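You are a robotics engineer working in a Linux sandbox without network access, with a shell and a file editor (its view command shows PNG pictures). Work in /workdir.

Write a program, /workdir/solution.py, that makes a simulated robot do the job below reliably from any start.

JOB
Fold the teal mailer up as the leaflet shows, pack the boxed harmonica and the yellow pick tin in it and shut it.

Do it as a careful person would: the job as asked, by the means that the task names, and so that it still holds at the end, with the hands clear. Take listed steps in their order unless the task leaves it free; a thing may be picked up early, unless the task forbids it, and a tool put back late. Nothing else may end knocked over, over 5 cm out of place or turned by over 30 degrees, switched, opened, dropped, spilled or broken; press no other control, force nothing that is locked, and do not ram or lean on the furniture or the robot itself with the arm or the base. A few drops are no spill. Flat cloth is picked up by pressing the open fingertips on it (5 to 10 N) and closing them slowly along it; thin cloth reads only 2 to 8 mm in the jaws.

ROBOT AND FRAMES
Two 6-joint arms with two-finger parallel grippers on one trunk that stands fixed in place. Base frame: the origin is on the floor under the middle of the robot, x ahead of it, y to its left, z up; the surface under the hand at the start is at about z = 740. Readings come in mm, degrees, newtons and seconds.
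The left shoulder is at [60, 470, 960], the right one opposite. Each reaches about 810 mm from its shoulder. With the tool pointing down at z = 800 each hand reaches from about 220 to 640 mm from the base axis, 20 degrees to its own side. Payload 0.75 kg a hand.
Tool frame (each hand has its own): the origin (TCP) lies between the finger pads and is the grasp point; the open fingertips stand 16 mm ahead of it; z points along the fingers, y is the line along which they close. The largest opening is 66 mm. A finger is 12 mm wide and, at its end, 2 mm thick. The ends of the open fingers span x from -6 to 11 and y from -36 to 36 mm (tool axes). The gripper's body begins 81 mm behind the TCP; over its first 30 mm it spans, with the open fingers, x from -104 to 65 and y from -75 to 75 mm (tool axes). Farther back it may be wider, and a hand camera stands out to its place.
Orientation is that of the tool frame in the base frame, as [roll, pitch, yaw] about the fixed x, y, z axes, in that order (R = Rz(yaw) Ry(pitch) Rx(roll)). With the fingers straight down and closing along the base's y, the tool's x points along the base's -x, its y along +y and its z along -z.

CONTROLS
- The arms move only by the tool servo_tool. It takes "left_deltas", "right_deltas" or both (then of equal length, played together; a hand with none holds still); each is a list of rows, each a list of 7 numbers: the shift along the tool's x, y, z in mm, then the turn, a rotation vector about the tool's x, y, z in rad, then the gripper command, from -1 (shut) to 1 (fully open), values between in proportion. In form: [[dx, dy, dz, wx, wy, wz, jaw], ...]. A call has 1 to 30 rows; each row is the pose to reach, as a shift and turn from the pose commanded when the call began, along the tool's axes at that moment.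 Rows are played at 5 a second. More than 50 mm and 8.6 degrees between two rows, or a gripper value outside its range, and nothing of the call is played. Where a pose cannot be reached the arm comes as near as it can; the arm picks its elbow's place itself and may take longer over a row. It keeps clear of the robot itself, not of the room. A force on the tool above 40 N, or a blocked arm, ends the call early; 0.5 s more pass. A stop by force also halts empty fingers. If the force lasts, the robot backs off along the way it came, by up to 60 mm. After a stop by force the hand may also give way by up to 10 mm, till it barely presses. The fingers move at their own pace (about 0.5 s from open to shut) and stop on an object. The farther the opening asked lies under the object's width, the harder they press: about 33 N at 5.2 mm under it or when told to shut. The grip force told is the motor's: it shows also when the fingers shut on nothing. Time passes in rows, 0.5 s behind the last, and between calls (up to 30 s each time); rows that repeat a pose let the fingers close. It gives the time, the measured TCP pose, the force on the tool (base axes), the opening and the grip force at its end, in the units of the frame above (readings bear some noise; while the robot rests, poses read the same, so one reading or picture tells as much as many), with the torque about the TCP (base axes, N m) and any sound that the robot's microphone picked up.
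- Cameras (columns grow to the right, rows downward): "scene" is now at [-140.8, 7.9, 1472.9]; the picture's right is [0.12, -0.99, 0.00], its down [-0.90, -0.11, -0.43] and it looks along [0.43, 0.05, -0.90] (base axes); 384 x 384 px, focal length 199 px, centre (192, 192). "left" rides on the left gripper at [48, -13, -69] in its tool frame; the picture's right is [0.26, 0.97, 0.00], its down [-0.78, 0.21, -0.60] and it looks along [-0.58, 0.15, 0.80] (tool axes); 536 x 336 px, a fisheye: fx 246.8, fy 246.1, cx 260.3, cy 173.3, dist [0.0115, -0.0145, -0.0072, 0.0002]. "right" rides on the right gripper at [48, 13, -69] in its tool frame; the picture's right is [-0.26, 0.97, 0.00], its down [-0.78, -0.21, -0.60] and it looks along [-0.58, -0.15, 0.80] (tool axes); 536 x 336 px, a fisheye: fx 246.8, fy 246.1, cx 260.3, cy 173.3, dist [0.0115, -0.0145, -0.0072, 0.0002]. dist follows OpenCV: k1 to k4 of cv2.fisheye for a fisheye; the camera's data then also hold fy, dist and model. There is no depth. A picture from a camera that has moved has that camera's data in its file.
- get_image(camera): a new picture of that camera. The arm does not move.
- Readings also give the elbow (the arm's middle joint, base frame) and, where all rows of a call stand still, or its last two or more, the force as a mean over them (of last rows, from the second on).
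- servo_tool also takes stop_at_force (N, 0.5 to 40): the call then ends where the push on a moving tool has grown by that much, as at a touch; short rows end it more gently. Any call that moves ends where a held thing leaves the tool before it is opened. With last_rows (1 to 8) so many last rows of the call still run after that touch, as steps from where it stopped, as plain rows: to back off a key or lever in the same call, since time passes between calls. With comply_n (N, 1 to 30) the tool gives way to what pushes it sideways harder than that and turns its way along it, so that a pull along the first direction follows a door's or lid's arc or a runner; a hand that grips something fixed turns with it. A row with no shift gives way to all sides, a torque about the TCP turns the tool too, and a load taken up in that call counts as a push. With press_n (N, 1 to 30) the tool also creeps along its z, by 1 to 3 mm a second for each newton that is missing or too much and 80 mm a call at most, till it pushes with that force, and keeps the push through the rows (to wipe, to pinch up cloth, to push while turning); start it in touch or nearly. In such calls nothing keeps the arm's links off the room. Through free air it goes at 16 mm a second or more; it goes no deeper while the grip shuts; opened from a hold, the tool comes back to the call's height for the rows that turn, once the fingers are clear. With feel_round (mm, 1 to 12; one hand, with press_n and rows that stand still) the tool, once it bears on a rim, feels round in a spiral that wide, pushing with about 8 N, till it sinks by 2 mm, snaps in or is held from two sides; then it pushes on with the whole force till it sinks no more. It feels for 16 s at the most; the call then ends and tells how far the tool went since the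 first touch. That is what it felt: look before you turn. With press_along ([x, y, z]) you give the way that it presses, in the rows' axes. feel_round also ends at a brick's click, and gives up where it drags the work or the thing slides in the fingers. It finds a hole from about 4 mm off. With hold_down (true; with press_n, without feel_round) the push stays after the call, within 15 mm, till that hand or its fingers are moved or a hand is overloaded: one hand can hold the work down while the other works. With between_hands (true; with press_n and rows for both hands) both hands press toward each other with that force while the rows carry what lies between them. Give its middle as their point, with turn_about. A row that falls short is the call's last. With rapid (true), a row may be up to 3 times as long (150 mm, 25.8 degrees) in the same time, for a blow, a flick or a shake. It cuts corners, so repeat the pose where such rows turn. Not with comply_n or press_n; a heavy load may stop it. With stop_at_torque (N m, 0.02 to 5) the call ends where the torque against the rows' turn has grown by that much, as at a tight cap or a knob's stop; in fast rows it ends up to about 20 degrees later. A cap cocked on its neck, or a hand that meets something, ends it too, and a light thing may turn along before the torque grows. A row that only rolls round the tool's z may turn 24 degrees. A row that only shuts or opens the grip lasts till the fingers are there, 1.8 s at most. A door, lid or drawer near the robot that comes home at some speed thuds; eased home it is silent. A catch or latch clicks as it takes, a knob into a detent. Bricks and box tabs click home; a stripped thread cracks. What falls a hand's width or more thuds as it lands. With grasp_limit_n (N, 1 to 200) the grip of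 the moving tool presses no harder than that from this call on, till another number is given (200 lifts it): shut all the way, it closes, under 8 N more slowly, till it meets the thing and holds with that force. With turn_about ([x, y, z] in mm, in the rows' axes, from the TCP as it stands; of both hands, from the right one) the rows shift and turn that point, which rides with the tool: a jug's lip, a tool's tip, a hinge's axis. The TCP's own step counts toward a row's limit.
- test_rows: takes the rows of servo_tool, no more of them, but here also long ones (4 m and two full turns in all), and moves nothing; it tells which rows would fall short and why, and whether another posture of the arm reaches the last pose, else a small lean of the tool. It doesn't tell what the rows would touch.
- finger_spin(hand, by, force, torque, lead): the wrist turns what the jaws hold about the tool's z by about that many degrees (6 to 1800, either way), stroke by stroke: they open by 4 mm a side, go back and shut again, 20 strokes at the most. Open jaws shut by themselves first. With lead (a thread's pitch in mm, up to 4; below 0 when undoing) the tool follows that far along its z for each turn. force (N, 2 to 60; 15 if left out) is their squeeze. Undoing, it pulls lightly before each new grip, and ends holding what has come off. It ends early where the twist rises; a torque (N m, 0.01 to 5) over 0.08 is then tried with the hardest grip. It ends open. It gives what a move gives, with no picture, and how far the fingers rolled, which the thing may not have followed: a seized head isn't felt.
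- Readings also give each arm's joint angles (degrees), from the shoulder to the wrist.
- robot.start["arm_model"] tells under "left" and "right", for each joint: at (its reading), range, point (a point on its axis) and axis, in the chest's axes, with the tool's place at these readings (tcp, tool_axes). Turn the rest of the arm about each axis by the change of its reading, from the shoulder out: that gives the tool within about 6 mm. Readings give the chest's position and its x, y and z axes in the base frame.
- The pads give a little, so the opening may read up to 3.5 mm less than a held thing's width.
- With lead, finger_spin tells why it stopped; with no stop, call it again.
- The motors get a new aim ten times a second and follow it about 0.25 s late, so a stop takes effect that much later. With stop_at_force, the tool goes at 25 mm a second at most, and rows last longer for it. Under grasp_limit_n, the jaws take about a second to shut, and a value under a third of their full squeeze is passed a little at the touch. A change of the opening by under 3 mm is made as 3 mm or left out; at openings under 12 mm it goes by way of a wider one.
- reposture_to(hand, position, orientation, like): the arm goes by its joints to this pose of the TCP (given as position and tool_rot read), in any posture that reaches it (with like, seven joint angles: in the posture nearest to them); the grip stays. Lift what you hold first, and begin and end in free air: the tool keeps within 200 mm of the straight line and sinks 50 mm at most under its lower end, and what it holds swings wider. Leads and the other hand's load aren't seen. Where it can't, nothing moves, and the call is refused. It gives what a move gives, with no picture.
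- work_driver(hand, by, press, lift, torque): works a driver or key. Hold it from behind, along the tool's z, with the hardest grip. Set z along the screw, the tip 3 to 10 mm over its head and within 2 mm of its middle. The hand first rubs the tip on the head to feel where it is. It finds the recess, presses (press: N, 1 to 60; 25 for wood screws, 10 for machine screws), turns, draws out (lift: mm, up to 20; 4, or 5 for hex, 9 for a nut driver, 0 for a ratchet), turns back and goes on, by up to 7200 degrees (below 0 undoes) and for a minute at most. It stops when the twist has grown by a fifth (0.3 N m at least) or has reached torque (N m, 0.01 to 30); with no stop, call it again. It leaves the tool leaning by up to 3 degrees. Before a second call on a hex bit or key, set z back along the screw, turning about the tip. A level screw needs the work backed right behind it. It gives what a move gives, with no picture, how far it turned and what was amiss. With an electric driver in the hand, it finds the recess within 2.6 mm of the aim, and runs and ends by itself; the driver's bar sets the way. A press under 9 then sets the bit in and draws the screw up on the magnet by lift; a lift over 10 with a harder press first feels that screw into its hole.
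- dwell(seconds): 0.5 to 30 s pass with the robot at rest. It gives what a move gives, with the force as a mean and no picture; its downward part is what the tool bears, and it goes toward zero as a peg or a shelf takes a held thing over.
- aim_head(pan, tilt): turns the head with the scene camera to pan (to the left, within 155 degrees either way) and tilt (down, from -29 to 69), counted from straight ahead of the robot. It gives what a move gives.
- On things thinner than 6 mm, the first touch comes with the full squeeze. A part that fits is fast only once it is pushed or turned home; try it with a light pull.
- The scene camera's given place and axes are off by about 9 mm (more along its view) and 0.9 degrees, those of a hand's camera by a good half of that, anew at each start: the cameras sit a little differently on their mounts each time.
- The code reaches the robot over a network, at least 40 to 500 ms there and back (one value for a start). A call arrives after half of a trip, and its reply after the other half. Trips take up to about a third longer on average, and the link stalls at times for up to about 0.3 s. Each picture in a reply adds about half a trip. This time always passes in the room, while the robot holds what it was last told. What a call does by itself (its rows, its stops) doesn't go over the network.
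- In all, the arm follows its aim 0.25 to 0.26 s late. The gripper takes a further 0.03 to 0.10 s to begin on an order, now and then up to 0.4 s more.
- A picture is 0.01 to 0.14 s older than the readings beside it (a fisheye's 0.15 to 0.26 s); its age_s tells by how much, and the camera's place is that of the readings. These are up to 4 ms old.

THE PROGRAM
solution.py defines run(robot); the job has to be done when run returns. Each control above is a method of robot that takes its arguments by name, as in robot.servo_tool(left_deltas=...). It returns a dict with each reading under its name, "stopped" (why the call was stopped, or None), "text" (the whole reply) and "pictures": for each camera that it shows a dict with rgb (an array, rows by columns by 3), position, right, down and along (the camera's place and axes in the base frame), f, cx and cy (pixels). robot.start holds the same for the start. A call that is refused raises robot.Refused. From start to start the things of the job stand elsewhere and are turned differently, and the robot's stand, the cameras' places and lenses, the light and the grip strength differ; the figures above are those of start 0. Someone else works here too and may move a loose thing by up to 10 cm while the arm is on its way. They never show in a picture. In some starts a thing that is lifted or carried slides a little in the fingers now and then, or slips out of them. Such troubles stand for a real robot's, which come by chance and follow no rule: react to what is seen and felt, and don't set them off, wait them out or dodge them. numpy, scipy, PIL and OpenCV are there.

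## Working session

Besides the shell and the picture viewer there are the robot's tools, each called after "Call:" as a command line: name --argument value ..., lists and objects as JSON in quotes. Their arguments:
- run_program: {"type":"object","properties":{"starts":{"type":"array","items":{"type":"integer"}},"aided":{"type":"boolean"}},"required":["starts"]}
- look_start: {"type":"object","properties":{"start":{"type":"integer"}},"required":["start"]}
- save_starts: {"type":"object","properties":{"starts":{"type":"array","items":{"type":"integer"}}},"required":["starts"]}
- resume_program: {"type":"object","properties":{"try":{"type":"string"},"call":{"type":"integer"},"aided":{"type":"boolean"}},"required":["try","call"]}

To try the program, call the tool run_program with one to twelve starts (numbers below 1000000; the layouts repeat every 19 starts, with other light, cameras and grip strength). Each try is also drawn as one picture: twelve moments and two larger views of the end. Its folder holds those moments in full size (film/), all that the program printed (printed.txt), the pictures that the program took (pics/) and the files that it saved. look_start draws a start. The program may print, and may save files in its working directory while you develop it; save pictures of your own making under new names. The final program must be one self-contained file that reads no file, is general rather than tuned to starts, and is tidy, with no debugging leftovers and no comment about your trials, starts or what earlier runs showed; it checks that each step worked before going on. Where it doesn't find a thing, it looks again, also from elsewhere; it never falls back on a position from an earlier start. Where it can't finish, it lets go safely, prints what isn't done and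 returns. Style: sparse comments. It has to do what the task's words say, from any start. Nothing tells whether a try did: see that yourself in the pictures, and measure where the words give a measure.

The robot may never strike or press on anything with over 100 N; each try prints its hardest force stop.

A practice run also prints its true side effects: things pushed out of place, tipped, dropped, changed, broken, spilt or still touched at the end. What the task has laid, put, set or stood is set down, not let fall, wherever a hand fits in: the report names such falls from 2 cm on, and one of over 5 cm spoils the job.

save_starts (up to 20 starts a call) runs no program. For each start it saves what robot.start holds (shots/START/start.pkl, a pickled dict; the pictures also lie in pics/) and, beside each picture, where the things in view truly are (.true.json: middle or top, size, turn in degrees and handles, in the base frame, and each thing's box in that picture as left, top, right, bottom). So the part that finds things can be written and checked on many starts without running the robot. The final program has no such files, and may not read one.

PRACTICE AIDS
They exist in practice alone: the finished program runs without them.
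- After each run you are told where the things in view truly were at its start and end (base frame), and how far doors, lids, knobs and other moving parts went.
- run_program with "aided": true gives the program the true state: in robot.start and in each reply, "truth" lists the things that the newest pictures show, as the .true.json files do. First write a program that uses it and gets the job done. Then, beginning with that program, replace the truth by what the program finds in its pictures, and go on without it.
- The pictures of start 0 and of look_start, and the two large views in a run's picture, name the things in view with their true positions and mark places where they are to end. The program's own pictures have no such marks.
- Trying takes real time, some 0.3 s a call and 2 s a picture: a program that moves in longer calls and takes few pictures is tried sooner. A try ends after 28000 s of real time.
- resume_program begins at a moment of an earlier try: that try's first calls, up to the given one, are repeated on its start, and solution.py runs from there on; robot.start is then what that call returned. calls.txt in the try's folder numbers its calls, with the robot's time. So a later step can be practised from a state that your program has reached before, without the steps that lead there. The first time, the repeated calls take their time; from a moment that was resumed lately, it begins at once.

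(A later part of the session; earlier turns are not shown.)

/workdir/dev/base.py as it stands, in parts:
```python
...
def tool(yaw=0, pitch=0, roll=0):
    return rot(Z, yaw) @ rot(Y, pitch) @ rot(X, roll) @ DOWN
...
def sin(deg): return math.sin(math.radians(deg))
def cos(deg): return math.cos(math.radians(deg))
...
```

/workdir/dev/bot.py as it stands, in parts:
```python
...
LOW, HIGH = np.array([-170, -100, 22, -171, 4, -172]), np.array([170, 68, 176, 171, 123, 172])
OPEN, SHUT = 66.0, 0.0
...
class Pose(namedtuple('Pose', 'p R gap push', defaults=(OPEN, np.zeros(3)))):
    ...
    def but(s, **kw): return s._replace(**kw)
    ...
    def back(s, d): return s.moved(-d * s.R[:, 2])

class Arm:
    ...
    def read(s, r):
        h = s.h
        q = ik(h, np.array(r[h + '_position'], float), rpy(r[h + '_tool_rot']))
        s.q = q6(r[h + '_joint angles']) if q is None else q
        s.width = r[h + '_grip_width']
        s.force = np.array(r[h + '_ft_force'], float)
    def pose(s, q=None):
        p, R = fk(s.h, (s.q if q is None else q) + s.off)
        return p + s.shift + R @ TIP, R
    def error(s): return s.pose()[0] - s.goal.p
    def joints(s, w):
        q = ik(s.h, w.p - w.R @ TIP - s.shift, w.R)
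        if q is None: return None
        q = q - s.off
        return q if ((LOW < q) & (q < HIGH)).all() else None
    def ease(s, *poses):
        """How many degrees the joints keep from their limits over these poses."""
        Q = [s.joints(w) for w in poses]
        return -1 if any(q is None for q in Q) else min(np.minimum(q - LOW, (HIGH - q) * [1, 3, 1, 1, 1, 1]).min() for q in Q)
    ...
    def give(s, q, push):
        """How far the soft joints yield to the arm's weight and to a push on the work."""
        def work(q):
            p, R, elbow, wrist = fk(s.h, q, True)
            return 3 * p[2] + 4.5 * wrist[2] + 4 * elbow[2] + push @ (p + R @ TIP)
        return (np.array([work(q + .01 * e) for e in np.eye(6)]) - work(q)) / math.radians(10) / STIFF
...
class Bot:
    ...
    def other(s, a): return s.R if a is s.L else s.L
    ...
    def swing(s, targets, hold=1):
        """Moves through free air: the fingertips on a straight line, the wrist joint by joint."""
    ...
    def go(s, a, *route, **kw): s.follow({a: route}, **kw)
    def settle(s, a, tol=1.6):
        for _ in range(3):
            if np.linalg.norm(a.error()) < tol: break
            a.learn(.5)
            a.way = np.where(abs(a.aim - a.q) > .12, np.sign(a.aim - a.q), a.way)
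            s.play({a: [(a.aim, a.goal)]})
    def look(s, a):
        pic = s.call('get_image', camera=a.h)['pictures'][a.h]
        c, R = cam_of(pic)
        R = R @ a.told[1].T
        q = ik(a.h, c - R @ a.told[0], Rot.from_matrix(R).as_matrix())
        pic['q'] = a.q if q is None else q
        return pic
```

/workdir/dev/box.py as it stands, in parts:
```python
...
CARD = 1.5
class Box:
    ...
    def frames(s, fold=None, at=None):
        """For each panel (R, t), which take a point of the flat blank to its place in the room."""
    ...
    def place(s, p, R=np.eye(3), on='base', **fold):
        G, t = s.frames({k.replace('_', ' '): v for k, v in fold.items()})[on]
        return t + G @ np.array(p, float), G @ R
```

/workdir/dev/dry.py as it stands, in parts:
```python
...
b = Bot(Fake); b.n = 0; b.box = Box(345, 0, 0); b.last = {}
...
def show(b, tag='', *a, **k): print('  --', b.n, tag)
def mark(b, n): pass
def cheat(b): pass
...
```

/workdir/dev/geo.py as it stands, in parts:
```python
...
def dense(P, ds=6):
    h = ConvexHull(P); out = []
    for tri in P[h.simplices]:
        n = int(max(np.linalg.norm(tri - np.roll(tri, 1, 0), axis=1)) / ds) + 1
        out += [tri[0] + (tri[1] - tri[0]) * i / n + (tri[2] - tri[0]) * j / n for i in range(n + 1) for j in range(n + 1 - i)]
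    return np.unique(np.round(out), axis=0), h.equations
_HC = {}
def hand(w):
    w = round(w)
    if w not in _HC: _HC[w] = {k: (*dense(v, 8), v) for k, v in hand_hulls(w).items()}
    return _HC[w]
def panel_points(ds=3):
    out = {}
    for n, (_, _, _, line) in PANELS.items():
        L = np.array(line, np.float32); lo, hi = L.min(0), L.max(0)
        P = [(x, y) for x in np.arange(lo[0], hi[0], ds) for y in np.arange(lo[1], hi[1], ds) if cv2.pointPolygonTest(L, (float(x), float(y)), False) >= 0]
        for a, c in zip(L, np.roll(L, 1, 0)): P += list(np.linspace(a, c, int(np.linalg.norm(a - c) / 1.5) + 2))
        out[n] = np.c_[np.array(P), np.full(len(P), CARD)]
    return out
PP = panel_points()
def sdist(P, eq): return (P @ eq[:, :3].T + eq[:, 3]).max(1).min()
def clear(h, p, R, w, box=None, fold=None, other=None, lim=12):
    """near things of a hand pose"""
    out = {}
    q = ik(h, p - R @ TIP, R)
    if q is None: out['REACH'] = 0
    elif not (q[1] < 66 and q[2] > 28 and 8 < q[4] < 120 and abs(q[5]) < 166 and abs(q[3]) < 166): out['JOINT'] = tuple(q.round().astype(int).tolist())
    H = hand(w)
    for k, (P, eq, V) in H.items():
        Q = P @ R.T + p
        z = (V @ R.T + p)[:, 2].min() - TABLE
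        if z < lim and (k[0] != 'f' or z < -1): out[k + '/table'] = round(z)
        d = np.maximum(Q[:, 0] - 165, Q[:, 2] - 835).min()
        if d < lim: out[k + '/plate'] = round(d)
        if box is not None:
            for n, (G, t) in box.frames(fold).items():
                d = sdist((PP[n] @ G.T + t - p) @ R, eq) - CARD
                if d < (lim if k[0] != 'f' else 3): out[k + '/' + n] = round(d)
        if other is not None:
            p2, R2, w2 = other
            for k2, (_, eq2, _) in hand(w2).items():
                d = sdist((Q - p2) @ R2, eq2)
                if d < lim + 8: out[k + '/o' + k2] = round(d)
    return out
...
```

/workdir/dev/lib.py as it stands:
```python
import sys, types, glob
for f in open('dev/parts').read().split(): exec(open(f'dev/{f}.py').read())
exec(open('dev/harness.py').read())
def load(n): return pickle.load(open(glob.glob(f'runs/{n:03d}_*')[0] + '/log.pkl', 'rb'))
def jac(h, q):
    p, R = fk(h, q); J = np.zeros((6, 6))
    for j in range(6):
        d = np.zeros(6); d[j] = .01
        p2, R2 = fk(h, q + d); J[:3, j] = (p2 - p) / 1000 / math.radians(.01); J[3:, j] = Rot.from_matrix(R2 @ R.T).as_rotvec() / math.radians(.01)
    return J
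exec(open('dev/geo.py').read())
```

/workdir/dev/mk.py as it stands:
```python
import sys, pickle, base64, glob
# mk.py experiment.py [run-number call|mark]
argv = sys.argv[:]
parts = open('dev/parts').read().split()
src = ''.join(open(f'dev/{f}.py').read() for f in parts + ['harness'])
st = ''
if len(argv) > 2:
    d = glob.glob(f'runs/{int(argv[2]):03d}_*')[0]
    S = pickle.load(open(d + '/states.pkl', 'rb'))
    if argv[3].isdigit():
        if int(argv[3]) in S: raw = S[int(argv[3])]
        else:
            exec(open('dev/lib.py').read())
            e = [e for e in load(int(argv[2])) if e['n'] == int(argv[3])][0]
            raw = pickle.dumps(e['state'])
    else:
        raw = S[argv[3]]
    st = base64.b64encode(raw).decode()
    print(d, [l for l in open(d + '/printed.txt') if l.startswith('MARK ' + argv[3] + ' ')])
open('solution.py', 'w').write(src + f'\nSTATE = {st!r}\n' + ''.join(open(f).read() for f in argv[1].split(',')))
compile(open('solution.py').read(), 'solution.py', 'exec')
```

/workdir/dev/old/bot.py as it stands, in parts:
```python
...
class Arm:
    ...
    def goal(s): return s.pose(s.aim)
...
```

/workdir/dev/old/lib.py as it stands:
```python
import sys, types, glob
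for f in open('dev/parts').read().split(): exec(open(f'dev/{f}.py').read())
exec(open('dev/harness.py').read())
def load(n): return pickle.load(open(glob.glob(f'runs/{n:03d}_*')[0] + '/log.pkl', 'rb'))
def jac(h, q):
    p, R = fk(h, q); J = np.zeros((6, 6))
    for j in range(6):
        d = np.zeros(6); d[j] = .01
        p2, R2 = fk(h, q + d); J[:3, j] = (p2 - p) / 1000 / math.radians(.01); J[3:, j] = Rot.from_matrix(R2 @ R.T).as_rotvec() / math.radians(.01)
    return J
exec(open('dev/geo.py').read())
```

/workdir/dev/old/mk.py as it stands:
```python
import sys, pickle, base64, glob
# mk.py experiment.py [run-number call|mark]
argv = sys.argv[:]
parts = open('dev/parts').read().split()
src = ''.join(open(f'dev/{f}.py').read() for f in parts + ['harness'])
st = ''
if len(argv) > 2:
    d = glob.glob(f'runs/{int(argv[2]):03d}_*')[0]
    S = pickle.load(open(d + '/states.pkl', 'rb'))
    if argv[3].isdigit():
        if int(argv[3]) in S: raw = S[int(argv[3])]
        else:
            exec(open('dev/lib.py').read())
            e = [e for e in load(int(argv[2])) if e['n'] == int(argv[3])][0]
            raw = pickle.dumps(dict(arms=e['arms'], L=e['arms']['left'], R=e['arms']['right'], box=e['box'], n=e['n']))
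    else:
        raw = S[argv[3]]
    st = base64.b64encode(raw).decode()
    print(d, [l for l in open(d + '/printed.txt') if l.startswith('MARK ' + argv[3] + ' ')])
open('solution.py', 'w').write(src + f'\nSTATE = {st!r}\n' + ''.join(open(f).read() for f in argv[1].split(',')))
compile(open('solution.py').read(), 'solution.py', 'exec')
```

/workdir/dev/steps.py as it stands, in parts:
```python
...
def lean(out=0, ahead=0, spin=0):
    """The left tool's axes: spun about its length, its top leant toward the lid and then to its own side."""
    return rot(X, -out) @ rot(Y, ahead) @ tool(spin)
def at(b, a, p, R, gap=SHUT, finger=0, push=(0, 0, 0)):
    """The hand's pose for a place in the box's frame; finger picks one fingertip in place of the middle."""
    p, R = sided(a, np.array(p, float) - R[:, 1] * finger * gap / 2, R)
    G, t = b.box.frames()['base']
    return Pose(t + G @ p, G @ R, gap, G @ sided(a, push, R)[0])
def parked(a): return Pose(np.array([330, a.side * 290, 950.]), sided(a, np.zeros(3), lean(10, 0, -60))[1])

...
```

```bash
cd /workdir; cat > dev/opt.py <<'E'
def score(a, poses, skip, other=None, lim=30):
    worst = (99, '')
    for w, fold in poses:
        q = a.joints(w)
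        if q is None: return (-99, 'ik')
        worst = min(worst, (a.ease(w) * 1.5, 'joint'))
        for k, v in clear(a.h, *w[:3], b.box, fold, other, lim=lim, fine=True).items():
            if k == 'JOINT': continue
            if k[0] == 'f' and k.split('/')[1] in skip: 
                if v < -.5 + skip[k.split('/')[1]]: worst = min(worst, (v, k))
                continue
            worst = min(worst, (v, k))
    return round(float(worst[0]), 1), worst[1]
def search(f, lo, hi, n=150, m=250, keep=4, seed=0):
    rng = np.random.default_rng(seed); lo, hi = np.array(lo, float), np.array(hi, float)
    pop = sorted([(f(x), tuple(x)) for x in lo + (hi - lo) * rng.random((n, len(lo)))], reverse=True)[:keep]
    for s, x in pop:
        x = np.array(x)
        for i in range(m):
            y = np.clip(x + (hi - lo) * rng.normal(size=len(x)) * .12 * (1 - .85 * i / m) * (rng.random(len(x)) < .5), lo, hi)
            t = f(y)
            if t[0] >= s[0]: s, x = t, y
        print(s, x.round().astype(int).tolist(), flush=True)
E
python3 - <<'E'
s=open('/workdir/dev/geo.py').read()
s=s.replace("other=None, lim=12):","other=None, lim=12, fine=False):\n    rd = (lambda v: round(v, 1)) if fine else round")
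s=s.replace("out[k + '/table'] = round(z)","out[k + '/table'] = rd(z)").replace("out[k + '/plate'] = round(d)","out[k + '/plate'] = rd(d)").replace("out[k + '/o' + k2] = round(d)","out[k + '/o' + k2] = rd(d)")
s=s.replace("if d < (lim if k[0] != 'f' else 3): out[k + '/' + n] = round(d)","if d < (lim if k[0] != 'f' or fine else 3): out[k + '/' + n] = rd(d)")
s=s.replace("    H = hand(w)\n","    H = hand(w)\n    if box is not None: BP = {n: (PP[n] @ G.T + t - p) @ R for n, (G, t) in box.frames(fold).items()}\n")
s=s.replace("""            for n, (G, t) in box.frames(fold).items():
                d = sdist((PP[n] @ G.T + t - p) @ R, eq) - CARD""","""            for n, S in BP.items():
                d = sdist(S, eq) - CARD""")
s=s.replace("np.unique(np.round(out), axis=0), h.equations","np.unique(np.round(out), axis=0), np.unique(h.equations.round(5), axis=0)")
s=s.replace("def panel_points(ds=3)","def panel_points(ds=6)").replace("/ 1.5) + 2","/ 2.5) + 2")
s=s.replace("def sdist(P, eq): return (P @ eq[:, :3].T + eq[:, 3]).max(1).min()","def sdist(P, eq): return (eq[:, :3] @ P.T + eq[:, 3:]).max(0).min()")
open('/workdir/dev/geo.py','w').write(s)
E
echo "exec(open('dev/opt.py').read())" >> dev/lib.py
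cat > /tmp/s1.py <<'E'
b.box = Box(385, 0, 0); b.box.fold.update(front=86, back=86)
a = b.L
e = int(sys.argv[2]); name = 'left back ear' if e > 0 else 'left front ear'
def f(x):
    P = []
    for t in (150, -20, 20, 60, 100, 125):
        k = (t + 20) / 170
        R = lean(*(x[:3] * (1 - k) + k * np.r_[x[3:5], x[2] + x[5]]))
        d = np.array([-e * sin(t), cos(t), 0]); n = np.array([e * cos(t), sin(t), 0])
        P.append((at(b, a, np.array([e * 54.5, 84.8, x[6]]) + 37 * d + 7 * n, R), {name: t}))
    return score(a, P, {name: 0, 'base': 0, 'left outer': 0})
search(f, [10, -40, -220, 10, -40, -50, 16], [60, 40, 60, 60, 40, 50, 30], n=400, m=300, keep=5)
E
export OMP_NUM_THREADS=1 OPENBLAS_NUM_THREADS=1; time (python3 dev/dry.py "$(cat /tmp/s1.py)" -1 > /tmp/o1 & python3 dev/dry.py "$(cat /tmp/s1.py)" 1 > /tmp/o2; wait); cat /tmp/o1 /tmp/o2
```

```text
(11.4, 'f+/front') [28, -40, 0, 50, 11, 24, 29]
(-3.2, 'f+/left front ear') [57, 40, -113, 35, -3, 28, 26]
(-2.9, 'f+/left front ear') [57, 3, -78, 60, -7, -11, 28]
(-3.2, 'f+/left front ear') [56, 40, -125, 58, 9, 50, 22]
(-3.5, 'f-/left front ear') [27, 40, -108, 59, 2, 1, 21]
(8.9, 'rail/left wing') [53, 32, -94, 58, -11, 9, 28]
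(2.7, 'joint') [34, 32, -30, 31, -28, -47, 25]
(9.8, 'mount/left wing') [43, 33, -22, 54, -19, -50, 30]
(3.3, 'cam/left front ear') [49, 32, -93, 22, -32, 21, 29]
(-1.1, 'f+/left back ear') [45, 34, 46, 49, -4, 50, 25]
real	0m19.806s
user	0m37.784s
sys	0m0.109s
```

```bash
cd /workdir; cat > /tmp/s1.py <<'E'
b.box = Box(385, 0, 0); b.box.fold.update(front=86, back=86)
a = b.L
e = int(sys.argv[2]); name = 'left back ear' if e > 0 else 'left front ear'; wall = name.split()[1]
def f(x):
    worst = (99, '')
    for t in (150, -20, 20, 60, 100, 125):
        k = (t + 20) / 170
        R = lean(*(x[:3] * (1 - k) + k * np.r_[x[3:5], x[2] + x[5]]))
        d = np.array([-e * sin(t), cos(t), 0]); n = np.array([e * cos(t), sin(t), 0])
        lw = np.interp(t, [60, 150], [0, 10])
        P = [(at(b, a, np.array([e * (54.5 + lw * .4), 84.8, x[6]]) + 38 * d + 7 * n, R), {name: t, wall: 86 - lw})]
        worst = min(worst, score(a, P, {name: -3 if t > 120 else -9, wall: 5, 'base': 0, 'left outer': 0}))
        if worst[0] < -5: break
    return worst
search(f, [10, -40, -220, 10, -40, -50, 16], [60, 40, 60, 60, 40, 50, 26], n=1200, m=500, keep=7)
E
export OMP_NUM_THREADS=1 OPENBLAS_NUM_THREADS=1; time (python3 dev/dry.py "$(cat /tmp/s1.py)" -1 > /tmp/o1 & python3 dev/dry.py "$(cat /tmp/s1.py)" 1 > /tmp/o2; wait); cat /tmp/o1 /tmp/o2
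```

```text
(23.4, 'cam/left wing') [44, -9, -219, 43, -7, 44, 26]
(23.3, 'f-/left top') [38, -9, -218, 46, -6, 36, 25]
(21.6, 'f+/left top') [18, -5, 45, 43, -5, -17, 24]
(19.5, 'cam/left wing') [38, -10, -156, 36, -4, -35, 20]
(21.5, 'f+/left top') [33, -5, 45, 42, -6, -18, 26]
(27.0, 'f+/left top') [40, -16, 0, 41, -3, 34, 24]
(21.6, 'cam/left wing') [38, -7, -181, 43, -5, -10, 25]
(10.0, 'cam/left front ear') [51, -6, -82, 16, -22, 17, 24]
(13.7, 'cam/left wing') [46, -26, -182, 41, -25, 6, 26]
(14.4, 'cam/left front ear') [47, -4, -76, 47, -15, 11, 22]
(10.6, 'rail/left wing') [23, -40, -38, 50, -9, -34, 21]
(8.4, 'rail/left wing') [58, -1, -109, 16, -23, 48, 26]
(14.5, 'cam/left front ear') [50, -1, -112, 48, -15, 46, 25]
(14.2, 'cam/left front ear') [47, -1, -88, 47, -15, 23, 23]
real	0m42.303s
user	1m21.012s
sys	0m0.213s
```

```bash
cd /workdir; cat > /tmp/s1.py <<'E'
b.box = Box(385, 0, 0); b.box.fold.update(front=86, back=86)
a, o = b.R, b.L
W = []
for e, R in ((-1, lean(40, -6, -180)), (1, lean(45, -25, -180))):
    t = 150
    d = np.array([-e * sin(t), cos(t), 0]); n = np.array([e * cos(t), sin(t), 0])
    W.append(at(b, a, np.array([e * 57, 84.8, 24]) + 38 * d + 7 * n, R))
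def jaws(U, L, ahead=-20):
    d = np.subtract(U, L); m = np.add(U, L) / 2
    return at(b, a, [0, *m], lean(math.degrees(math.atan2(d[1], -d[0])), ahead, -180), np.linalg.norm(d))
S = [jaws(*k) for k in (((200,65),(234,17)), ((85,92),(122,48)), ((50,84),(92,44)), ((43,62),(92,39)), ((45,40),(92,33)), ((50,25),(91,25)), ((79,15),(90,15)))]
for w in S: print(a.joints(w).round(), clear(a.h, *w[:3], b.box, {'right front ear': 88, 'right back ear': 88}, lim=15))
case = sys.argv[2]
folds = [{}, {'left front ear': 88, 'left back ear': 88}] if case != '2' else [{'left front ear': 90, 'left back ear': 90, 'left outer': 90, 'left top': 90, 'left inner': 90}]
def f(x):
    w = at(b, o, [x[0], x[1], 4], tool(x[2], x[3]), x[4])
    return score(o, [(w, fo) for fo in folds], {'base': -9}, None)[0:2] if False else min(score(o, [(w, folds[i % len(folds)]), (w.back(40), folds[0])], {'base': -9}, v[:3]) for i, v in enumerate((W + S[3:6]) if case != '2' else S[3:6]))
search(f, [-30, 0, -270, -45, 50], [30, 60, 90, 45, 66], n=500, m=200, keep=6)
E
export OMP_NUM_THREADS=1 OPENBLAS_NUM_THREADS=1; time (python3 dev/dry.py "$(cat /tmp/s1.py)" 1 > /tmp/o1 & python3 dev/dry.py "$(cat /tmp/s1.py)" 2 > /tmp/o2; wait); cat /tmp/o1; tail -6 /tmp/o2
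```

```text
[ 20.  30. 138. 127.  49.  88.] {}
[ 41.  26. 126. 138.  29.  98.] {}
[ 46.  28. 118. 136.  17. 103.] {'f+/right front ear': 3}
[  52.   29.  108.   -7.   11. -117.] {'f+/right front ear': 3}
[  56.   35.   96.  -22.   33. -105.] {}
[  58.   39.   89.  -25.   43. -105.] {'f+/right back ear': 3}
[  57.   39.   93.  -26.   40. -104.] {'f+/right front ear': 2, 'f+/right back ear': 2}
(-3.1, 'f+/left front ear') [-29, 60, -42, -39, 57]
(0.6, 'f+/left back ear') [-26, 32, -91, -28, 66]
(0.1, 'f-/left outer') [22, 60, -207, 22, 65]
(1.5, 'f+/left back ear') [-29, 32, -93, -29, 66]
(-0.5, 'f+/front') [-30, 51, -270, 8, 55]
(-0.6, 'f+/front') [26, 60, -198, 31, 58]
(-0.1, 'f+/left inner') [-30, 20, -91, -33, 60]
(0.2, 'cam/lid') [-27, 60, -165, -9, 65]
(0.4, 'f-/left outer') [30, 60, -200, 30, 64]
(-2.8, 'f+/left outer') [-30, 60, -30, -45, 63]
(-3.3, 'f-/front') [4, 23, -60, -17, 51]
(-0.4, 'f-/left outer') [23, 60, -204, 24, 64]
real	0m41.125s
user	1m6.928s
sys	0m0.158s
```

```bash
cd /workdir; cat > /tmp/s1.py <<'E'
a, o = b.L, b.R
Arm.ease = lambda s, w: (lambda q: min(np.minimum(q - LOW - [0,0,0,0,10,0], (HIGH - q) * [1, 3, 1, 1, 1, 1]).min(), 99))(s.joints(w))
def jaws(U, L, x0, ahead):
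    d = np.subtract(U, L); m = np.add(U, L) / 2
    return at(b, a, [x0, *m], lean(math.degrees(math.atan2(d[1], -d[0])), ahead, -180), np.linalg.norm(d))
KEYS = [((190,65),(221,28)), ((135,85),(166,48)), ((90,93),(121,56)), ((59,83),(92,50)), ((46,60),(92,42)), ((46,40),(92,34)), ((50,25),(91,25)), ((79,15),(90,15))]
case = sys.argv[2]
def holder(x): return at(b, o, [-53.5, x[0], 38], lean(x[1], 0, -90 if case != '9' else 90), 3)
def f(x):
    b.box = Box(*x[:3]); b.box.fold.update(front=90, back=86)
    h = holder(x[3:5])
    worst = score(o, [(h, {'right front ear': 90, 'right back ear': 90, 'right outer': 90, 'right top': 90, 'right inner': 90})], {'front': -9, 'base': 0})
    if case == '1':
        b.box.fold.update({'left front ear': 90, 'left back ear': 90})
        for i, (U, L) in enumerate(KEYS):
            if worst[0] < -5: break
            ahead = np.interp(i, [0, 3, 6], x[6:9])
            worst = min(worst, score(a, [(jaws(U, L, x[5], ahead), {'left outer': 90, 'left top': 90, 'left inner': 90})], dict.fromkeys(['left outer', 'left top', 'left inner', 'left front ear', 'left back ear', 'base'], -99) | {'front': 4}, h[:3]))
    else:
      for e, name, y in ((1, 'left back ear', x[5:8]), (-1, 'left front ear', x[8:11])):
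        wall = name.split()[1]
        for t in (150, -20, 40, 100):
            if worst[0] < -5: break
            d = np.array([-e * sin(t), cos(t), 0]); n = np.array([e * cos(t), sin(t), 0])
            lw = np.interp(t, [60, 150], [0, 10]) * (e > 0)
            P = [(at(b, a, np.array([e * (54.5 + lw * .4), 84.8, 24]) + 38 * d + 7 * n, lean(*y)), {name: t, 'back': 86 - lw})]
            worst = min(worst, score(a, P, {name: -3 if t > 120 else -9, wall: 5, 'base': 0, 'left outer': 0, 'left top': 0}, h[:3]))
    return worst
if case == '1': search(f, [340, -60, -30, 10, 10, -25, -30, -30, -30], [420, 60, 40, 45, 45, 0, 20, 10, -5], n=300, m=300, keep=4)
else: search(f, [340, -60, -30, 10, 10, 30, -35, -210, 30, -15, -210], [420, 60, 40, 45, 45, 55, -10, -150, 50, 5, -150], n=300, m=300, keep=4)
E
export OMP_NUM_THREADS=1 OPENBLAS_NUM_THREADS=1; time (python3 dev/dry.py "$(cat /tmp/s1.py)" 1 > /tmp/o1 & python3 dev/dry.py "$(cat /tmp/s1.py)" 2 > /tmp/o2; wait); cat /tmp/o1; tail -6 /tmp/o2
```

```text
(19.8, 'f+/right inner') [416, 9, -5, 22, 32, -13, -29, -9, -10]
(15.7, 'joint') [417, 19, 20, 27, 28, -18, 20, -26, -7]
(19.0, 'cam/left wing') [365, 12, 3, 20, 33, -17, -1, -4, -7]
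(20.1, 'cam/right outer') [415, 28, -4, 20, 33, -14, 1, -9, -10]
(13.3, 'cam/left wing') [409, 57, -7, 13, 32, 42, -28, -187, 47, 3, -167]
(13.7, 'cam/left wing') [400, 13, -12, 27, 11, 45, -26, -183, 50, 3, -169]
(13.7, 'cam/left wing') [340, 60, -30, 10, 31, 45, -26, -182, 48, 3, -168]
(5.9, 'cam/left wing') [395, -26, -20, 13, 25, 48, -25, -197, 38, 5, -185]
real	0m31.716s
user	1m1.970s
sys	0m0.195s
```

```bash
cd /workdir; python3 - <<'E'
s=open('dev/bot.py').read()
s=s.replace("    def look(s, a):", '''    def insist(s, a, way, rows=4):
        """Pushes along way as hard as it takes to bring the fingertips to their goal."""
        soft = (a.pose(a.aim + a.give(a.aim, way) - a.give(a.aim, 0 * way))[0] - a.pose(a.aim)[0]) @ way
        for _ in range(3):
            more = np.clip(-.8 * a.error() @ way / soft, -1, 2.5)
            s.go(a, a.goal.but(push=a.goal.push + more * way), hold=rows)
    def look(s, a):''')
open('dev/bot.py','w').write(s)
E
cat >> dev/steps.py <<'E'

def on_front(b, a, gap=SHUT, down=0):
    return at(b, a, [-53.5 - 36 * cos(b.box.fold['front']), 20, 38], lean(32, 0, -90), gap, push=-down * Z)
def grasp_front(b, a):
    w = on_front(b, a, 30)
    b.swing({a: w.back(70)}, hold=0)
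    b.go(a, w.back(36), hold=1); b.settle(a, 2)
    b.go(a, w, step=8, hold=1); b.settle(a)
    b.go(a, on_front(b, a), hold=3); show(b, 'grasp', [a])
def shift_box(b, a, to):
    route = []
    for b.box.at in np.linspace(b.box.at, to, 5)[1:]: route.append(on_front(b, a))
    b.go(a, *route, step=8, turn=3, hold=1); b.settle(a)
def release_front(b, a):
    b.go(a, on_front(b, a), hold=1)
    b.go(a, on_front(b, a, 30), hold=1)
    b.go(a, on_front(b, a, 30).back(70), step=15)

def fold_ear(b, a, wall, to):
    e = 1 if wall == 'back' else -1
    R = lean(44, -27, -184) if e > 0 else lean(45, -3, -175)
    def tip(deg, force=0, r=38):
        along, normal = np.array([-e * sin(deg), cos(deg), 0]), np.array([e * cos(deg), sin(deg), 0])
        return at(b, a, [e * (53.5 + 22 * cos(b.box.fold[wall])), 84.8, 24] + r * along + 6.5 * normal, R, push=-force * normal)
    start = b.box.fold[f'{a.h} {wall} ear'] - 18
    b.swing({a: tip(start, r=65).back(60)}, hold=0)
    b.go(a, tip(start, r=65), tip(start), step=12)
    for t in (60, 120):
        b.go(a, *[tip(t, max(t, 0) / 60) for t in np.linspace(start, t, 6)], step=6, hold=1); show(b, t, [a]); start = t
    b.go(a, *[tip(t, max(t, 0) / 60) for t in np.linspace(start, to, 6)], step=6, hold=1); show(b, to, [a, b.other(a)])
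    b.insist(a, a.goal.push / np.linalg.norm(a.goal.push), 6); show(b, a.goal.push, [a, b.other(a)])
    b.go(a, *[tip(t, (t - 80) / 30) for t in np.linspace(to, 80, 5)], tip(70), step=8)
    b.go(a, tip(70).back(90)); show(b, 'away', [a])
E
cat > dev/e2.py <<'E'
def park(b): b.swing({a: parked(a) for a in b.arms.values()})
def views(b, a):
    for p, R in (((0, 125, 110), lean(30, 0, -90)), ((-20, 120, 110), lean(25, -25, -180))):
        b.swing({a: at(b, a, p, R)}, hold=2); b.look(a)
def main(b):
    for a in (b.L, b.R):
        o = b.other(a)
        grasp_front(b, o); shift_box(b, o, (385, 0, 0)); b.go(o, on_front(b, o, down=7), hold=1); show(b, 'held', [o])
        views(b, a); cheat(b)
        for wall in ('back', 'front'): fold_ear(b, a, wall, 147)
        views(b, a); cheat(b); mark(b, 'ears' + a.h)
        if a is b.L: release_front(b, o); park(b); cheat(b)
E
python3 dev/dry.py "
b.box=Box(389,-6,4); b.box.fold.update(front=86,back=85); LIM=12
exec(open('dev/e2.py').read()); main(b)" | grep -v '^  --'; python3 dev/mk.py dev/e2.py 36 back
```

```text
3 grasp_front r 6 {'r:cam/right front ear': 12}
4 grasp_front r 4 {'r:cam/right front ear': 12}
5 shift_box r 5 {'r:cam/right front ear': 12}
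6 main r 3 {'r:cam/right front ear': 12}
12 fold_ear l 12 {'JOINT': (48, 36, 117, 168, 23, 68)}
13 fold_ear l 7 {'JOINT': (48, 38, 113, 167, 21, 69), 'l:cam/left wing': 8}
14 insist l 7 {'JOINT': (48, 38, 113, 167, 21, 69), 'l:cam/left wing': 8}
15 insist l 7 {'JOINT': (48, 38, 113, 167, 21, 69), 'l:cam/left wing': 8}
16 insist l 7 {'JOINT': (48, 38, 113, 167, 21, 69), 'l:cam/left wing': 8}
17 fold_ear l 10 {'JOINT': (46, 35, 120, 166, 25, 68), 'l:cam/left wing': 8}
31 release_front r 3 {'r:cam/right front ear': 12}
32 release_front r 2 {'r:cam/right front ear': 12}
37 grasp_front l 6 {'l:cam/left front ear': 12}
38 grasp_front l 4 {'l:cam/left front ear': 12}
39 shift_box l 5 {'l:cam/left front ear': 12}
40 main l 3 {'l:cam/left front ear': 12}
46 fold_ear r 12 {'JOINT': (48, 36, 117, 168, 23, 68)}
47 fold_ear r 7 {'JOINT': (48, 38, 113, 167, 21, 69), 'r:cam/right wing': 9}
48 insist r 7 {'JOINT': (48, 38, 113, 167, 21, 69), 'r:cam/right wing': 9}
49 insist r 7 {'JOINT': (48, 38, 113, 167, 21, 69), 'r:cam/right wing': 9}
50 insist r 7 {'JOINT': (48, 38, 113, 167, 21, 69), 'r:cam/right wing': 9}
51 fold_ear r 10 {'JOINT': (46, 35, 120, 166, 25, 68), 'r:cam/right wing': 9}
runs/036_start4 ['MARK back 96\n']
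```

Call:
resume_program --try "036_start4" --call 96 --aided true

```text
start 4: the program ran to its end; ended at 302 s after 15 calls; force stops 0; side effects: fan box front is still touched; fan box left back ear is still touched; picture: runs/037_start4/film.png
truly, at the start (base frame, mm): teal mailer middle [334.0, 8.0, 741.0], turned -81.0 degrees; boxed harmonica middle [427.0, 414.0, 750.0], turned -150.0 degrees; teal mailer inside top [338.0, 9.0, 743.0], turned -81.0 degrees; yellow pick tin middle [335.0, -280.0, 748.0], turned -90.0 degrees; teal mailer right front ear middle [269.0, -111.0, 741.0], turned to -0.0 degrees (shut 90.0, open 0.0); teal mailer left inner wall middle [306.0, 192.0, 741.0], turned to 0.0 degrees (shut 90.0, open 0.0); teal mailer left wall top middle [311.0, 160.0, 741.0], turned to 0.0 degrees (shut 90.0, open 0.0); teal mailer front wall middle [252.0, -4.0, 741.0], turned to 0.0 degrees (shut 90.0, open 0.0); teal mailer right outer wall middle [352.0, -109.0, 741.0], turned to -0.0 degrees (shut 90.0, open 0.0); teal mailer left back ear middle [399.0, 128.0, 741.0], turned to 0.0 degrees (shut 90.0, open 0.0); teal mailer left outer wall middle [316.0, 126.0, 741.0], turned to -0.0 degrees (shut 90.0, open 0.0); teal mailer right wall top middle [358.0, -143.0, 741.0], turned to 0.0 degrees (shut 90.0, open 0.0); teal mailer right inner wall middle [363.0, -176.0, 741.0], turned to 0.0 degrees (shut 90.0, open 0.0); teal mailer left lid wing middle [484.0, 132.0, 741.0], turned to 0.0 degrees (shut 90.0, open 0.0); teal mailer right back ear middle [432.0, -86.0, 741.0], turned to 0.0 degrees (shut 90.0, open 0.0); teal mailer left front ear middle [236.0, 103.0, 741.0], turned to -0.0 degrees (shut 90.0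, open 0.0)
truly, at the end (base frame, mm): teal mailer middle [381.0, -5.0, 742.0], turned -91.0 degrees; boxed harmonica middle [427.0, 414.0, 750.0], turned -150.0 degrees; teal mailer inside top [385.0, -5.0, 743.0], turned -91.0 degrees; yellow pick tin middle [335.0, -280.0, 748.0], turned -90.0 degrees; teal mailer left back ear middle [416.0, 91.0, 771.0], turned to 59.7 degrees (shut 90.0, open 0.0); teal mailer left outer wall middle [382.0, 114.0, 742.0], turned to 0.3 degrees (shut 90.0, open 0.0); teal mailer front wall middle [327.0, -5.0, 772.0], turned to 89.6 degrees (shut 90.0, open 0.0); teal mailer left wall top middle [382.0, 148.0, 742.0], turned to 0.3 degrees (shut 90.0, open 0.0); teal mailer left inner wall middle [383.0, 181.0, 742.0], turned to 0.1 degrees (shut 90.0, open 0.0); teal mailer left front ear middle [322.0, 103.0, 771.0], turned to -14.2 degrees (shut 90.0, open 0.0); teal mailer right front ear middle [320.0, -112.0, 771.0], turned to -14.2 degrees (shut 90.0, open 0.0); teal mailer left lid wing middle [439.0, 94.0, 855.0], turned to 0.1 degrees (shut 90.0, open 0.0); teal mailer back wall middle [435.0, -6.0, 772.0], turned to 88.1 degrees (shut 90.0, open 0.0); teal mailer right outer wall middle [380.0, -124.0, 742.0], turned to 0.1 degrees (shut 90.0, open 0.0); teal mailer lid middle [438.0, -6.0, 854.0], turned to 0.1 degrees (shut 90.0, open 0.0); teal mailer right back ear middle [438.0, -114.0, 770.0], turned to -9.4 degrees (shut 90.0, open 0.0)
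truly, parts that move: teal mailer right front ear turns from 90 (shut) to 0 (open) degrees: -0 at the start, -14.3 to -0 on the way, -14.2 at the end; teal mailer left inner wall turns from 90 (shut) to 0 (open) degrees: 0 at the start, 0 to 0.1 on the way, 0.1 at the end; teal mailer left wall top turns from 90 (shut) to 0 (open) degrees: 0 at the start, 0 to 0.3 on the way, 0.3 at the end; teal mailer front wall turns from 90 (shut) to 0 (open) degrees: 0 at the start, 0 to 89.8 on the way, 89.6 at the end; teal mailer right outer wall turns from 90 (shut) to 0 (open) degrees: -0 at the start, -0 to 0.1 on the way, 0.1 at the end; teal mailer left back ear turns from 90 (shut) to 0 (open) degrees: 0 at the start, -31.4 to 59.7 on the way, 59.7 at the end; teal mailer left outer wall turns from 90 (shut) to 0 (open) degrees: -0 at the start, -0 to 2.7 on the way, 0.3 at the end; teal mailer right wall top turns from 90 (shut) to 0 (open) degrees: 0 at the start, 0 to 0.1 on the way, 0.1 at the end
100 grasp r:[-55 -20  39] e[0.9 0.4 0.9] w1.7 B=84.4 F=89.3 Lfe=-14.3 Rbe=-9.4 Rfe=-14.3 box=(385.8, -6.3, 1.0, 3.0, 0.0)
103 held r:[-56 -20  38] e[-0.2 -0.4  0.2] w1.7 B=83.1 F=89.5 Lfe=-14.3 Rbe=-9.4 Rfe=-14.3 box=(381.8, -0.3, 1.0, 0.0, 0.0)
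111 60 l:[ 26 110  24] e[-0.3  0.9 -0.4] w0.0 B=88.4 F=89.6 Lbe=59.6 Lfe=-14.2 Rbe=-9.4 Rfe=-14.2 box=(381.8, -0.3, 1.0, -1.0, 0.0)
ile "solution.py", line 617, in run
    try: main(b)
         ~~~~^^^
  File "solution.py", line 633, in main
    for wall in ('back', 'front'): fold_ear(b, a, wall, 147)
                                   ~~~~~~~~^^^^^^^^^^^^^^^^^
  File "solution.py", line 551, in fold_ear
    b.go(a, *[tip(t, max(t, 0) / 60) for t in np.linspace(start, t, 6)], step=6, hold=1); show(b, t, [a]); start = t
    ~~~~^^^^^^^^^^^^^^^^^^^^^^^^^^^^^^^^^^^^^^^^^^^^^^^^^^^^^^^^^^^^^^^^^^^^^^^^^^^^^^^^
  File "solution.py", line 284, in go
    def go(s, a, *route, **kw): s.follow({a: route}, **kw)
                                ~~~~~~~~^^^^^^^^^^^^^^^^^^
  File "solution.py", line 281, in follow
    if q is None: raise Trouble(f'the {a.h} hand cannot reach {v.p.round()}')
                  ^^^^^^^^^^^^^^^^^^^^^^^^^^^^^^^^^^^^^^^^^^^^^^^^^^^^^^^^^^^
<run_path>.Trouble: the left hand cannot reach [400.  91. 764.]
```

```bash
cd /workdir; python3 - <<'E'
s=open('dev/steps.py').read()
s=s.replace('''    return at(b, a, [-53.5 - 36 * cos(b.box.fold['front']), 20, 38], lean(32, 0, -90), gap, push=-down * Z)
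def grasp_front(b, a):
''','''    return at(b, a, [-53.5, 20, 38], lean(32, 0, -90), gap, push=-down * Z)
def grasp_front(b, a):
    b.box.at[:2] = b.box.place([-36 * cos(b.box.fold['front']), 0, 0])[0][:2]
    b.box.fold['front'] = 90
''')
open('dev/steps.py','w').write(s)
s=open('dev/e2.py').read()
s=s.replace("(385, 0, 0)","(390, 15 * a.side, -15 * a.side)")
open('dev/e2.py','w').write(s)
E
python3 dev/dry.py "
b.box=Box(389,-6,4); b.box.fold.update(front=86,back=85); LIM=10
exec(open('dev/e2.py').read()); main(b)
b.box.at=np.array([390,15,-15.]); print(b.L.joints(at(b,b.L,[25,55,24],lean(44,-27,-184))))" | grep -v '^  --'; python3 dev/mk.py dev/e2.py 36 back
```

```text
runs/036_start4 ['MARK back 96\n']Traceback (most recent call last):
  File "/workdir/dev/dry.py", line 35, in <module>
    exec(sys.argv[1])
    ~~~~^^^^^^^^^^^^^
  File "<string>", line 3, in <module>
  File "<string>", line 9, in main
  File "<string>", line 4, in views
  File "<string>", line 102, in swing
Trouble: a pose is out of reach
```

Call:
resume_program --try "036_start4" --call 96 --aided true

```text
start 4: the program ran to its end; ended at 279 s after 9 calls; force stops 0; side effects: fan box front is still touched; picture: runs/038_start4/film.png
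truly, at the start (base frame, mm): teal mailer middle [334.0, 8.0, 741.0], turned -81.0 degrees; boxed harmonica middle [427.0, 414.0, 750.0], turned -150.0 degrees; teal mailer inside top [338.0, 9.0, 743.0], turned -81.0 degrees; yellow pick tin middle [335.0, -280.0, 748.0], turned -90.0 degrees; teal mailer right front ear middle [269.0, -111.0, 741.0], turned to -0.0 degrees (shut 90.0, open 0.0); teal mailer left inner wall middle [306.0, 192.0, 741.0], turned to 0.0 degrees (shut 90.0, open 0.0); teal mailer left wall top middle [311.0, 160.0, 741.0], turned to 0.0 degrees (shut 90.0, open 0.0); teal mailer front wall middle [252.0, -4.0, 741.0], turned to 0.0 degrees (shut 90.0, open 0.0); teal mailer right outer wall middle [352.0, -109.0, 741.0], turned to -0.0 degrees (shut 90.0, open 0.0); teal mailer left back ear middle [399.0, 128.0, 741.0], turned to 0.0 degrees (shut 90.0, open 0.0); teal mailer left outer wall middle [316.0, 126.0, 741.0], turned to -0.0 degrees (shut 90.0, open 0.0); teal mailer right wall top middle [358.0, -143.0, 741.0], turned to 0.0 degrees (shut 90.0, open 0.0); teal mailer right inner wall middle [363.0, -176.0, 741.0], turned to 0.0 degrees (shut 90.0, open 0.0); teal mailer left lid wing middle [484.0, 132.0, 741.0], turned to 0.0 degrees (shut 90.0, open 0.0); teal mailer right back ear middle [432.0, -86.0, 741.0], turned to 0.0 degrees (shut 90.0, open 0.0); teal mailer left front ear middle [236.0, 103.0, 741.0], turned to -0.0 degrees (shut 90.0, open 0.0)
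truly, at the end (base frame, mm): teal mailer middle [388.0, 11.0, 742.0], turned -105.0 degrees; boxed harmonica middle [427.0, 414.0, 750.0], turned -150.0 degrees; teal mailer inside top [392.0, 10.0, 743.0], turned -105.0 degrees; yellow pick tin middle [335.0, -280.0, 748.0], turned -90.0 degrees; teal mailer front wall middle [336.0, 25.0, 772.0], turned to 89.5 degrees (shut 90.0, open 0.0); teal mailer left lid wing middle [478.0, 90.0, 854.0], turned to 0.1 degrees (shut 90.0, open 0.0); teal mailer right front ear middle [302.0, -78.0, 771.0], turned to -14.3 degrees (shut 90.0, open 0.0); teal mailer left back ear middle [471.0, 101.0, 770.0], turned to -0.3 degrees (shut 90.0, open 0.0); teal mailer left front ear middle [358.0, 130.0, 771.0], turned to -14.3 degrees (shut 90.0, open 0.0); teal mailer back wall middle [443.0, -4.0, 772.0], turned to 83.1 degrees (shut 90.0, open 0.0); teal mailer right outer wall middle [357.0, -104.0, 742.0], turned to 0.4 degrees (shut 90.0, open 0.0); teal mailer left outer wall middle [419.0, 126.0, 742.0], turned to 0.3 degrees (shut 90.0, open 0.0); teal mailer left wall top middle [428.0, 159.0, 742.0], turned to 0.3 degrees (shut 90.0, open 0.0); teal mailer left inner wall middle [436.0, 191.0, 742.0], turned to 0.1 degrees (shut 90.0, open 0.0); teal mailer lid middle [453.0, -6.0, 854.0], turned to 0.1 degrees (shut 90.0, open 0.0); teal mailer right back ear middle [419.0, -109.0, 770.0], turned to -9.4 degrees (shut 90.0, open 0.0)
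truly, parts that move: teal mailer right front ear turns from 90 (shut) to 0 (open) degrees: -0 at the start, -14.3 to -0 on the way, -14.3 at the end; teal mailer left inner wall turns from 90 (shut) to 0 (open) degrees: 0 at the start, 0 to 0.1 on the way, 0.1 at the end; teal mailer left wall top turns from 90 (shut) to 0 (open) degrees: 0 at the start, 0 to 0.3 on the way, 0.3 at the end; teal mailer front wall turns from 90 (shut) to 0 (open) degrees: 0 at the start, 0 to 89.6 on the way, 89.5 at the end; teal mailer right outer wall turns from 90 (shut) to 0 (open) degrees: -0 at the start, -0 to 0.4 on the way, 0.4 at the end; teal mailer left back ear turns from 90 (shut) to 0 (open) degrees: 0 at the start, -0.3 to 0 on the way, -0.3 at the end; teal mailer left outer wall turns from 90 (shut) to 0 (open) degrees: -0 at the start, -0 to 0.3 on the way, 0.3 at the end; teal mailer right wall top turns from 90 (shut) to 0 (open) degrees: 0 at the start, 0 to 0.1 on the way, 0.1 at the end
100 grasp r:[-53 -19  39] e[0.4 0.9 1.4] w1.7 B=84.3 F=89.4 Lfe=-14.3 Rbe=-9.4 Rfe=-14.3 box=(385.8, -5.3, 1.0, 4.0, 0.0)
103 held r:[-54 -20  38] e[-0.3  0.   0.3] w1.7 B=83.1 F=89.6 Lfe=-14.3 Rbe=-9.4 Rfe=-14.3 box=(388.8, 15.7, 1.0, -15.0, 0.0)
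Traceback (most recent call last):
  File "solution.py", line 619, in run
    try: main(b)
         ~~~~^^^
  File "solution.py", line 634, in main
    views(b, a); cheat(b)
    ~~~~~^^^^^^
  File "solution.py", line 629, in views
    b.swing({a: at(b, a, p, R)}, hold=2); b.look(a)
    ~~~~~~~^^^^^^^^^^^^^^^^^^^^^^^^^^^^^
  File "solution.py", line 261, in swing
    if any(q is None for q in T.values()): raise Trouble('a pose is out of reach')
                                           ^^^^^^^^^^^^^^^^^^^^^^^^^^^^^^^^^^^^^^^
<run_path>.Trouble: a pose is out of reach
```

```bash
cd /workdir; python3 dev/dry.py "
b.box=Box(390,15,-15); b.box.fold.update(front=86,back=85); LIM=10
for p,l in (((0,125,110),(30,0,-90)),((0,105,120),(15,0,-90)),((0,150,90),(50,0,-90)),((-20,120,110),(25,-25,-180)),((-20,100,120),(10,-20,-180)),((-20,140,100),(45,-20,-180)),((25,55,24),(44,-27,-184)),((-30,55,24),(45,-3,-175))):
    w=at(b,b.L,p,lean(*l)); print(l,ik('left',w.p-w.R@TIP,w.R).round(), clear('left',*w[:3],b.box,lim=25))"
```

```text
(30, 0, -90) [ 31.  29.  92.  36.  56. -94.] {}
(15, 0, -90) [ 39.  30.  83.  16.  61. -73.] {}
(50, 0, -90) [  20.   34.   98.   61.   61. -123.] {}
(25, -25, -180) [ 40.  16. 118.  37.  16. 178.] {'JOINT': (40, 16, 118, 37, 16, 178)}
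(10, -20, -180) [  48.   19.  105.   -5.   34. -142.] {}
(45, -20, -180) [ 27.  21. 121.  86.  35. 126.] {}
(44, -27, -184) [ 40.  39. 108. 121.  26.  98.] {'rail/left front ear': 23, 'rail/left outer': 21, 'rail/left top': 18, 'rail/left inner': 16, 'mount/left front ear': 18, 'cam/lid': 20, 'cam/left wing': 12, 'body/left front ear': 20}
(45, -3, -175) [ 36.  39. 103.  73.  42. 147.] {'f+/front': 1, 'f+/left front ear': 1, 'f-/front': 2, 'f-/left front ear': -7, 'rail/left front ear': 22, 'rail/left inner': 25}
```

```bash
cd /workdir; cat > /tmp/s1.py <<'E'
a, o = b.L, b.R
Arm.ease = lambda s, w: (lambda q: min(np.minimum(q - LOW - [0,0,0,0,10,0], (HIGH - q) * [1, 3, 1, 1, 1, 1]).min(), 99))(s.joints(w))
def jaws(U, L, x0, ahead, sp):
    d = np.subtract(U, L); m = np.add(U, L) / 2
    return at(b, a, [x0, *m], lean(math.degrees(math.atan2(d[1], -d[0])), ahead, -180), np.linalg.norm(d))
KEYS = [((190,65),(221,28)), ((135,85),(166,48)), ((90,93),(121,56)), ((59,83),(92,50)), ((51,72),(92,46)), ((46,60),(92,42)), ((46,40),(92,34)), ((50,25),(91,25)), ((79,15),(90,15))]
def holder(x): return at(b, o, [-53.5, x[0], 38], lean(x[1], 0, -90), 3)
def f(x):
    b.box = Box(*x[:3]); b.box.fold.update(front=90, back=86)
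    h = holder(x[3:5])
    W = [jaws(U, L, x[5], np.interp(i, [0, 3, 7], x[6:9]), 0) for i, (U, L) in enumerate(KEYS)]
    Q = [a.joints(w) for w in W]
    if any(q is None for q in Q) or abs(np.diff(Q, axis=0)).max() > 50: return (-99, 'jump')
    worst = score(o, [(h, {'right front ear': 90, 'right back ear': 90, 'right outer': 90, 'right top': 90, 'right inner': 90})], {'front': -9, 'base': 0})
    b.box.fold.update({'left front ear': 90, 'left back ear': 90})
    for w in W:
        if worst[0] < -5: break
        worst = min(worst, score(a, [(w, {'left outer': 90, 'left top': 90, 'left inner': 90})], dict.fromkeys(['left outer', 'left top', 'left inner', 'left front ear', 'left back ear', 'base'], -99) | {'front': 4}, h[:3]))
    return worst
search(f, [340, -60, -30, 18, 28, -20, -40, -40, -30], [420, 60, 45, 22, 34, 0, 20, 10, -5], n=1500, m=300, keep=4, seed=int(sys.argv[2]))
E
export OMP_NUM_THREADS=1 OPENBLAS_NUM_THREADS=1; time (python3 dev/dry.py "$(cat /tmp/s1.py)" 1 > /tmp/o1 & python3 dev/dry.py "$(cat /tmp/s1.py)" 2 > /tmp/o2; wait); cat /tmp/o1; tail -6 /tmp/o2
```

```text
(9.1, 'mount/plate') [416, -59, 41, 20, 30, -7, 4, -36, -6]
(8.3, 'mount/plate') [420, -21, 43, 20, 33, -2, 3, -26, -15]
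(9.3, 'mount/plate') [420, -48, 42, 22, 31, -6, 4, -30, -17]
(2.9, 'mount/plate') [409, 25, 39, 18, 30, -5, -3, -36, -16]
(6.2, 'mount/plate') [397, -49, 36, 22, 31, -4, 0, -15, -15]
(8.2, 'mount/plate') [417, -48, 40, 21, 32, -12, 2, -29, -10]
(7.6, 'rail/plate') [418, -28, 43, 19, 34, 0, 3, -23, -16]
(7.6, 'mount/plate') [420, -38, 40, 21, 29, -14, 2, -25, -5]
real	0m24.803s
user	0m48.508s
sys	0m0.108s
```

```bash
cd /workdir; cat > /tmp/s1.py <<'E'
a, o = b.L, b.R
SP = int(sys.argv[2])
Arm.ease = lambda s, w: (lambda q: min(np.minimum(q - LOW - [0,0,0,0,10,0], (HIGH - q) * [1, 3, 1, 1, 1, 1]).min(), 99))(s.joints(w))
def jaws(U, gap, out, x0, ahead):
    return at(b, a, [x0, U[0] + gap / 2 * cos(out), U[1] - gap / 2 * sin(out)], lean(out, ahead, SP), gap)
KEYS = [((150,75),58,25), ((90,88),58,25), ((62,80),58,25), ((54,66),44,25), ((48,50),45,16), ((46,38),46,8), ((50,25),41,0), ((79,15),11,0)]
def holder(x): return at(b, o, [-53.5, x[0], 38], lean(x[1], 0, -90), 3)
def f(x):
    b.box = Box(*x[:3]); b.box.fold.update(front=90, back=86)
    h = holder(x[3:5])
    W = [jaws(*k, x[5], np.interp(i, [0, 3, 6], x[6:9])) for i, k in enumerate(KEYS)]
    Q = [a.joints(w) for w in W]
    if any(q is None for q in Q) or abs(np.diff(Q, axis=0)).max() > 40: return (-99, 'jump')
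    worst = score(o, [(h, {'right front ear': 90, 'right back ear': 90, 'right outer': 90, 'right top': 90, 'right inner': 90})], {'front': -9, 'base': 0})
    b.box.fold.update({'left front ear': 90, 'left back ear': 90})
    for w in W:
        if worst[0] < -5: break
        worst = min(worst, score(a, [(w, {'left outer': 90, 'left top': 90, 'left inner': 90})], dict.fromkeys(['left outer', 'left top', 'left inner', 'left front ear', 'left back ear', 'base'], -99) | {'front': 4}, h[:3]))
    return worst
search(f, [350, -40, -25, 18, 28, -20, -40, -40, -30], [410, 40, 25, 22, 34, 0, 20, 10, -5], n=900, m=300, keep=4)
E
export OMP_NUM_THREADS=1 OPENBLAS_NUM_THREADS=1; time (python3 dev/dry.py "$(cat /tmp/s1.py)" -180 > /tmp/o1 & python3 dev/dry.py "$(cat /tmp/s1.py)" 0 > /tmp/o2; wait); cat /tmp/o1; echo; tail -6 /tmp/o2
```

```text
(17.2, 'body/omount') [410, -18, 12, 19, 31, -5, -36, -32, -13]
(17.8, 'mount/plate') [369, -39, 25, 20, 33, -7, -21, -14, -15]
(15.8, 'joint') [410, -40, 21, 21, 31, -8, 4, -21, -11]
(17.8, 'mount/plate') [399, -38, 9, 19, 32, -1, -37, -33, -17]

(12.1, 'mount/tuck') [396, 17, -25, 20, 29, -5, -2, -20, -26]
(11.3, 'mount/tuck') [399, -30, -7, 19, 32, -2, -9, -17, -28]
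(11.2, 'joint') [387, -8, -12, 20, 29, -2, -5, -17, -28]
(14.5, 'cam/left outer') [363, -27, 22, 21, 30, -6, -24, -25, -25]
real	0m36.394s
user	1m8.203s
sys	0m0.116s
```

```bash
cd /workdir; sed -i 's/((-20, 120, 110), lean(25, -25, -180))/((-20, 140, 100), lean(45, -20, -180))/' dev/e2.py
python3 dev/dry.py "
b.box=Box(389,-6,4); b.box.fold.update(front=86,back=85); LIM=10
exec(open('dev/e2.py').read()); main(b)" | grep -v '^  --'; python3 dev/mk.py dev/e2.py 36 back
```

```text
13 fold_ear l 7 {'l:cam/left wing': 8}
14 insist l 7 {'l:cam/left wing': 8}
15 insist l 7 {'l:cam/left wing': 8}
16 insist l 7 {'l:cam/left wing': 8}
17 fold_ear l 10 {'l:cam/left wing': 8}
39 shift_box l 13 {'l:rail/lid': 3, 'l:rail/left wing': -4}
47 fold_ear r 7 {'r:cam/right wing': 9}
48 insist r 7 {'r:cam/right wing': 9}
49 insist r 7 {'r:cam/right wing': 9}
50 insist r 7 {'r:cam/right wing': 9}
51 fold_ear r 10 {'r:cam/right wing': 9}
runs/036_start4 ['MARK back 96\n']
```

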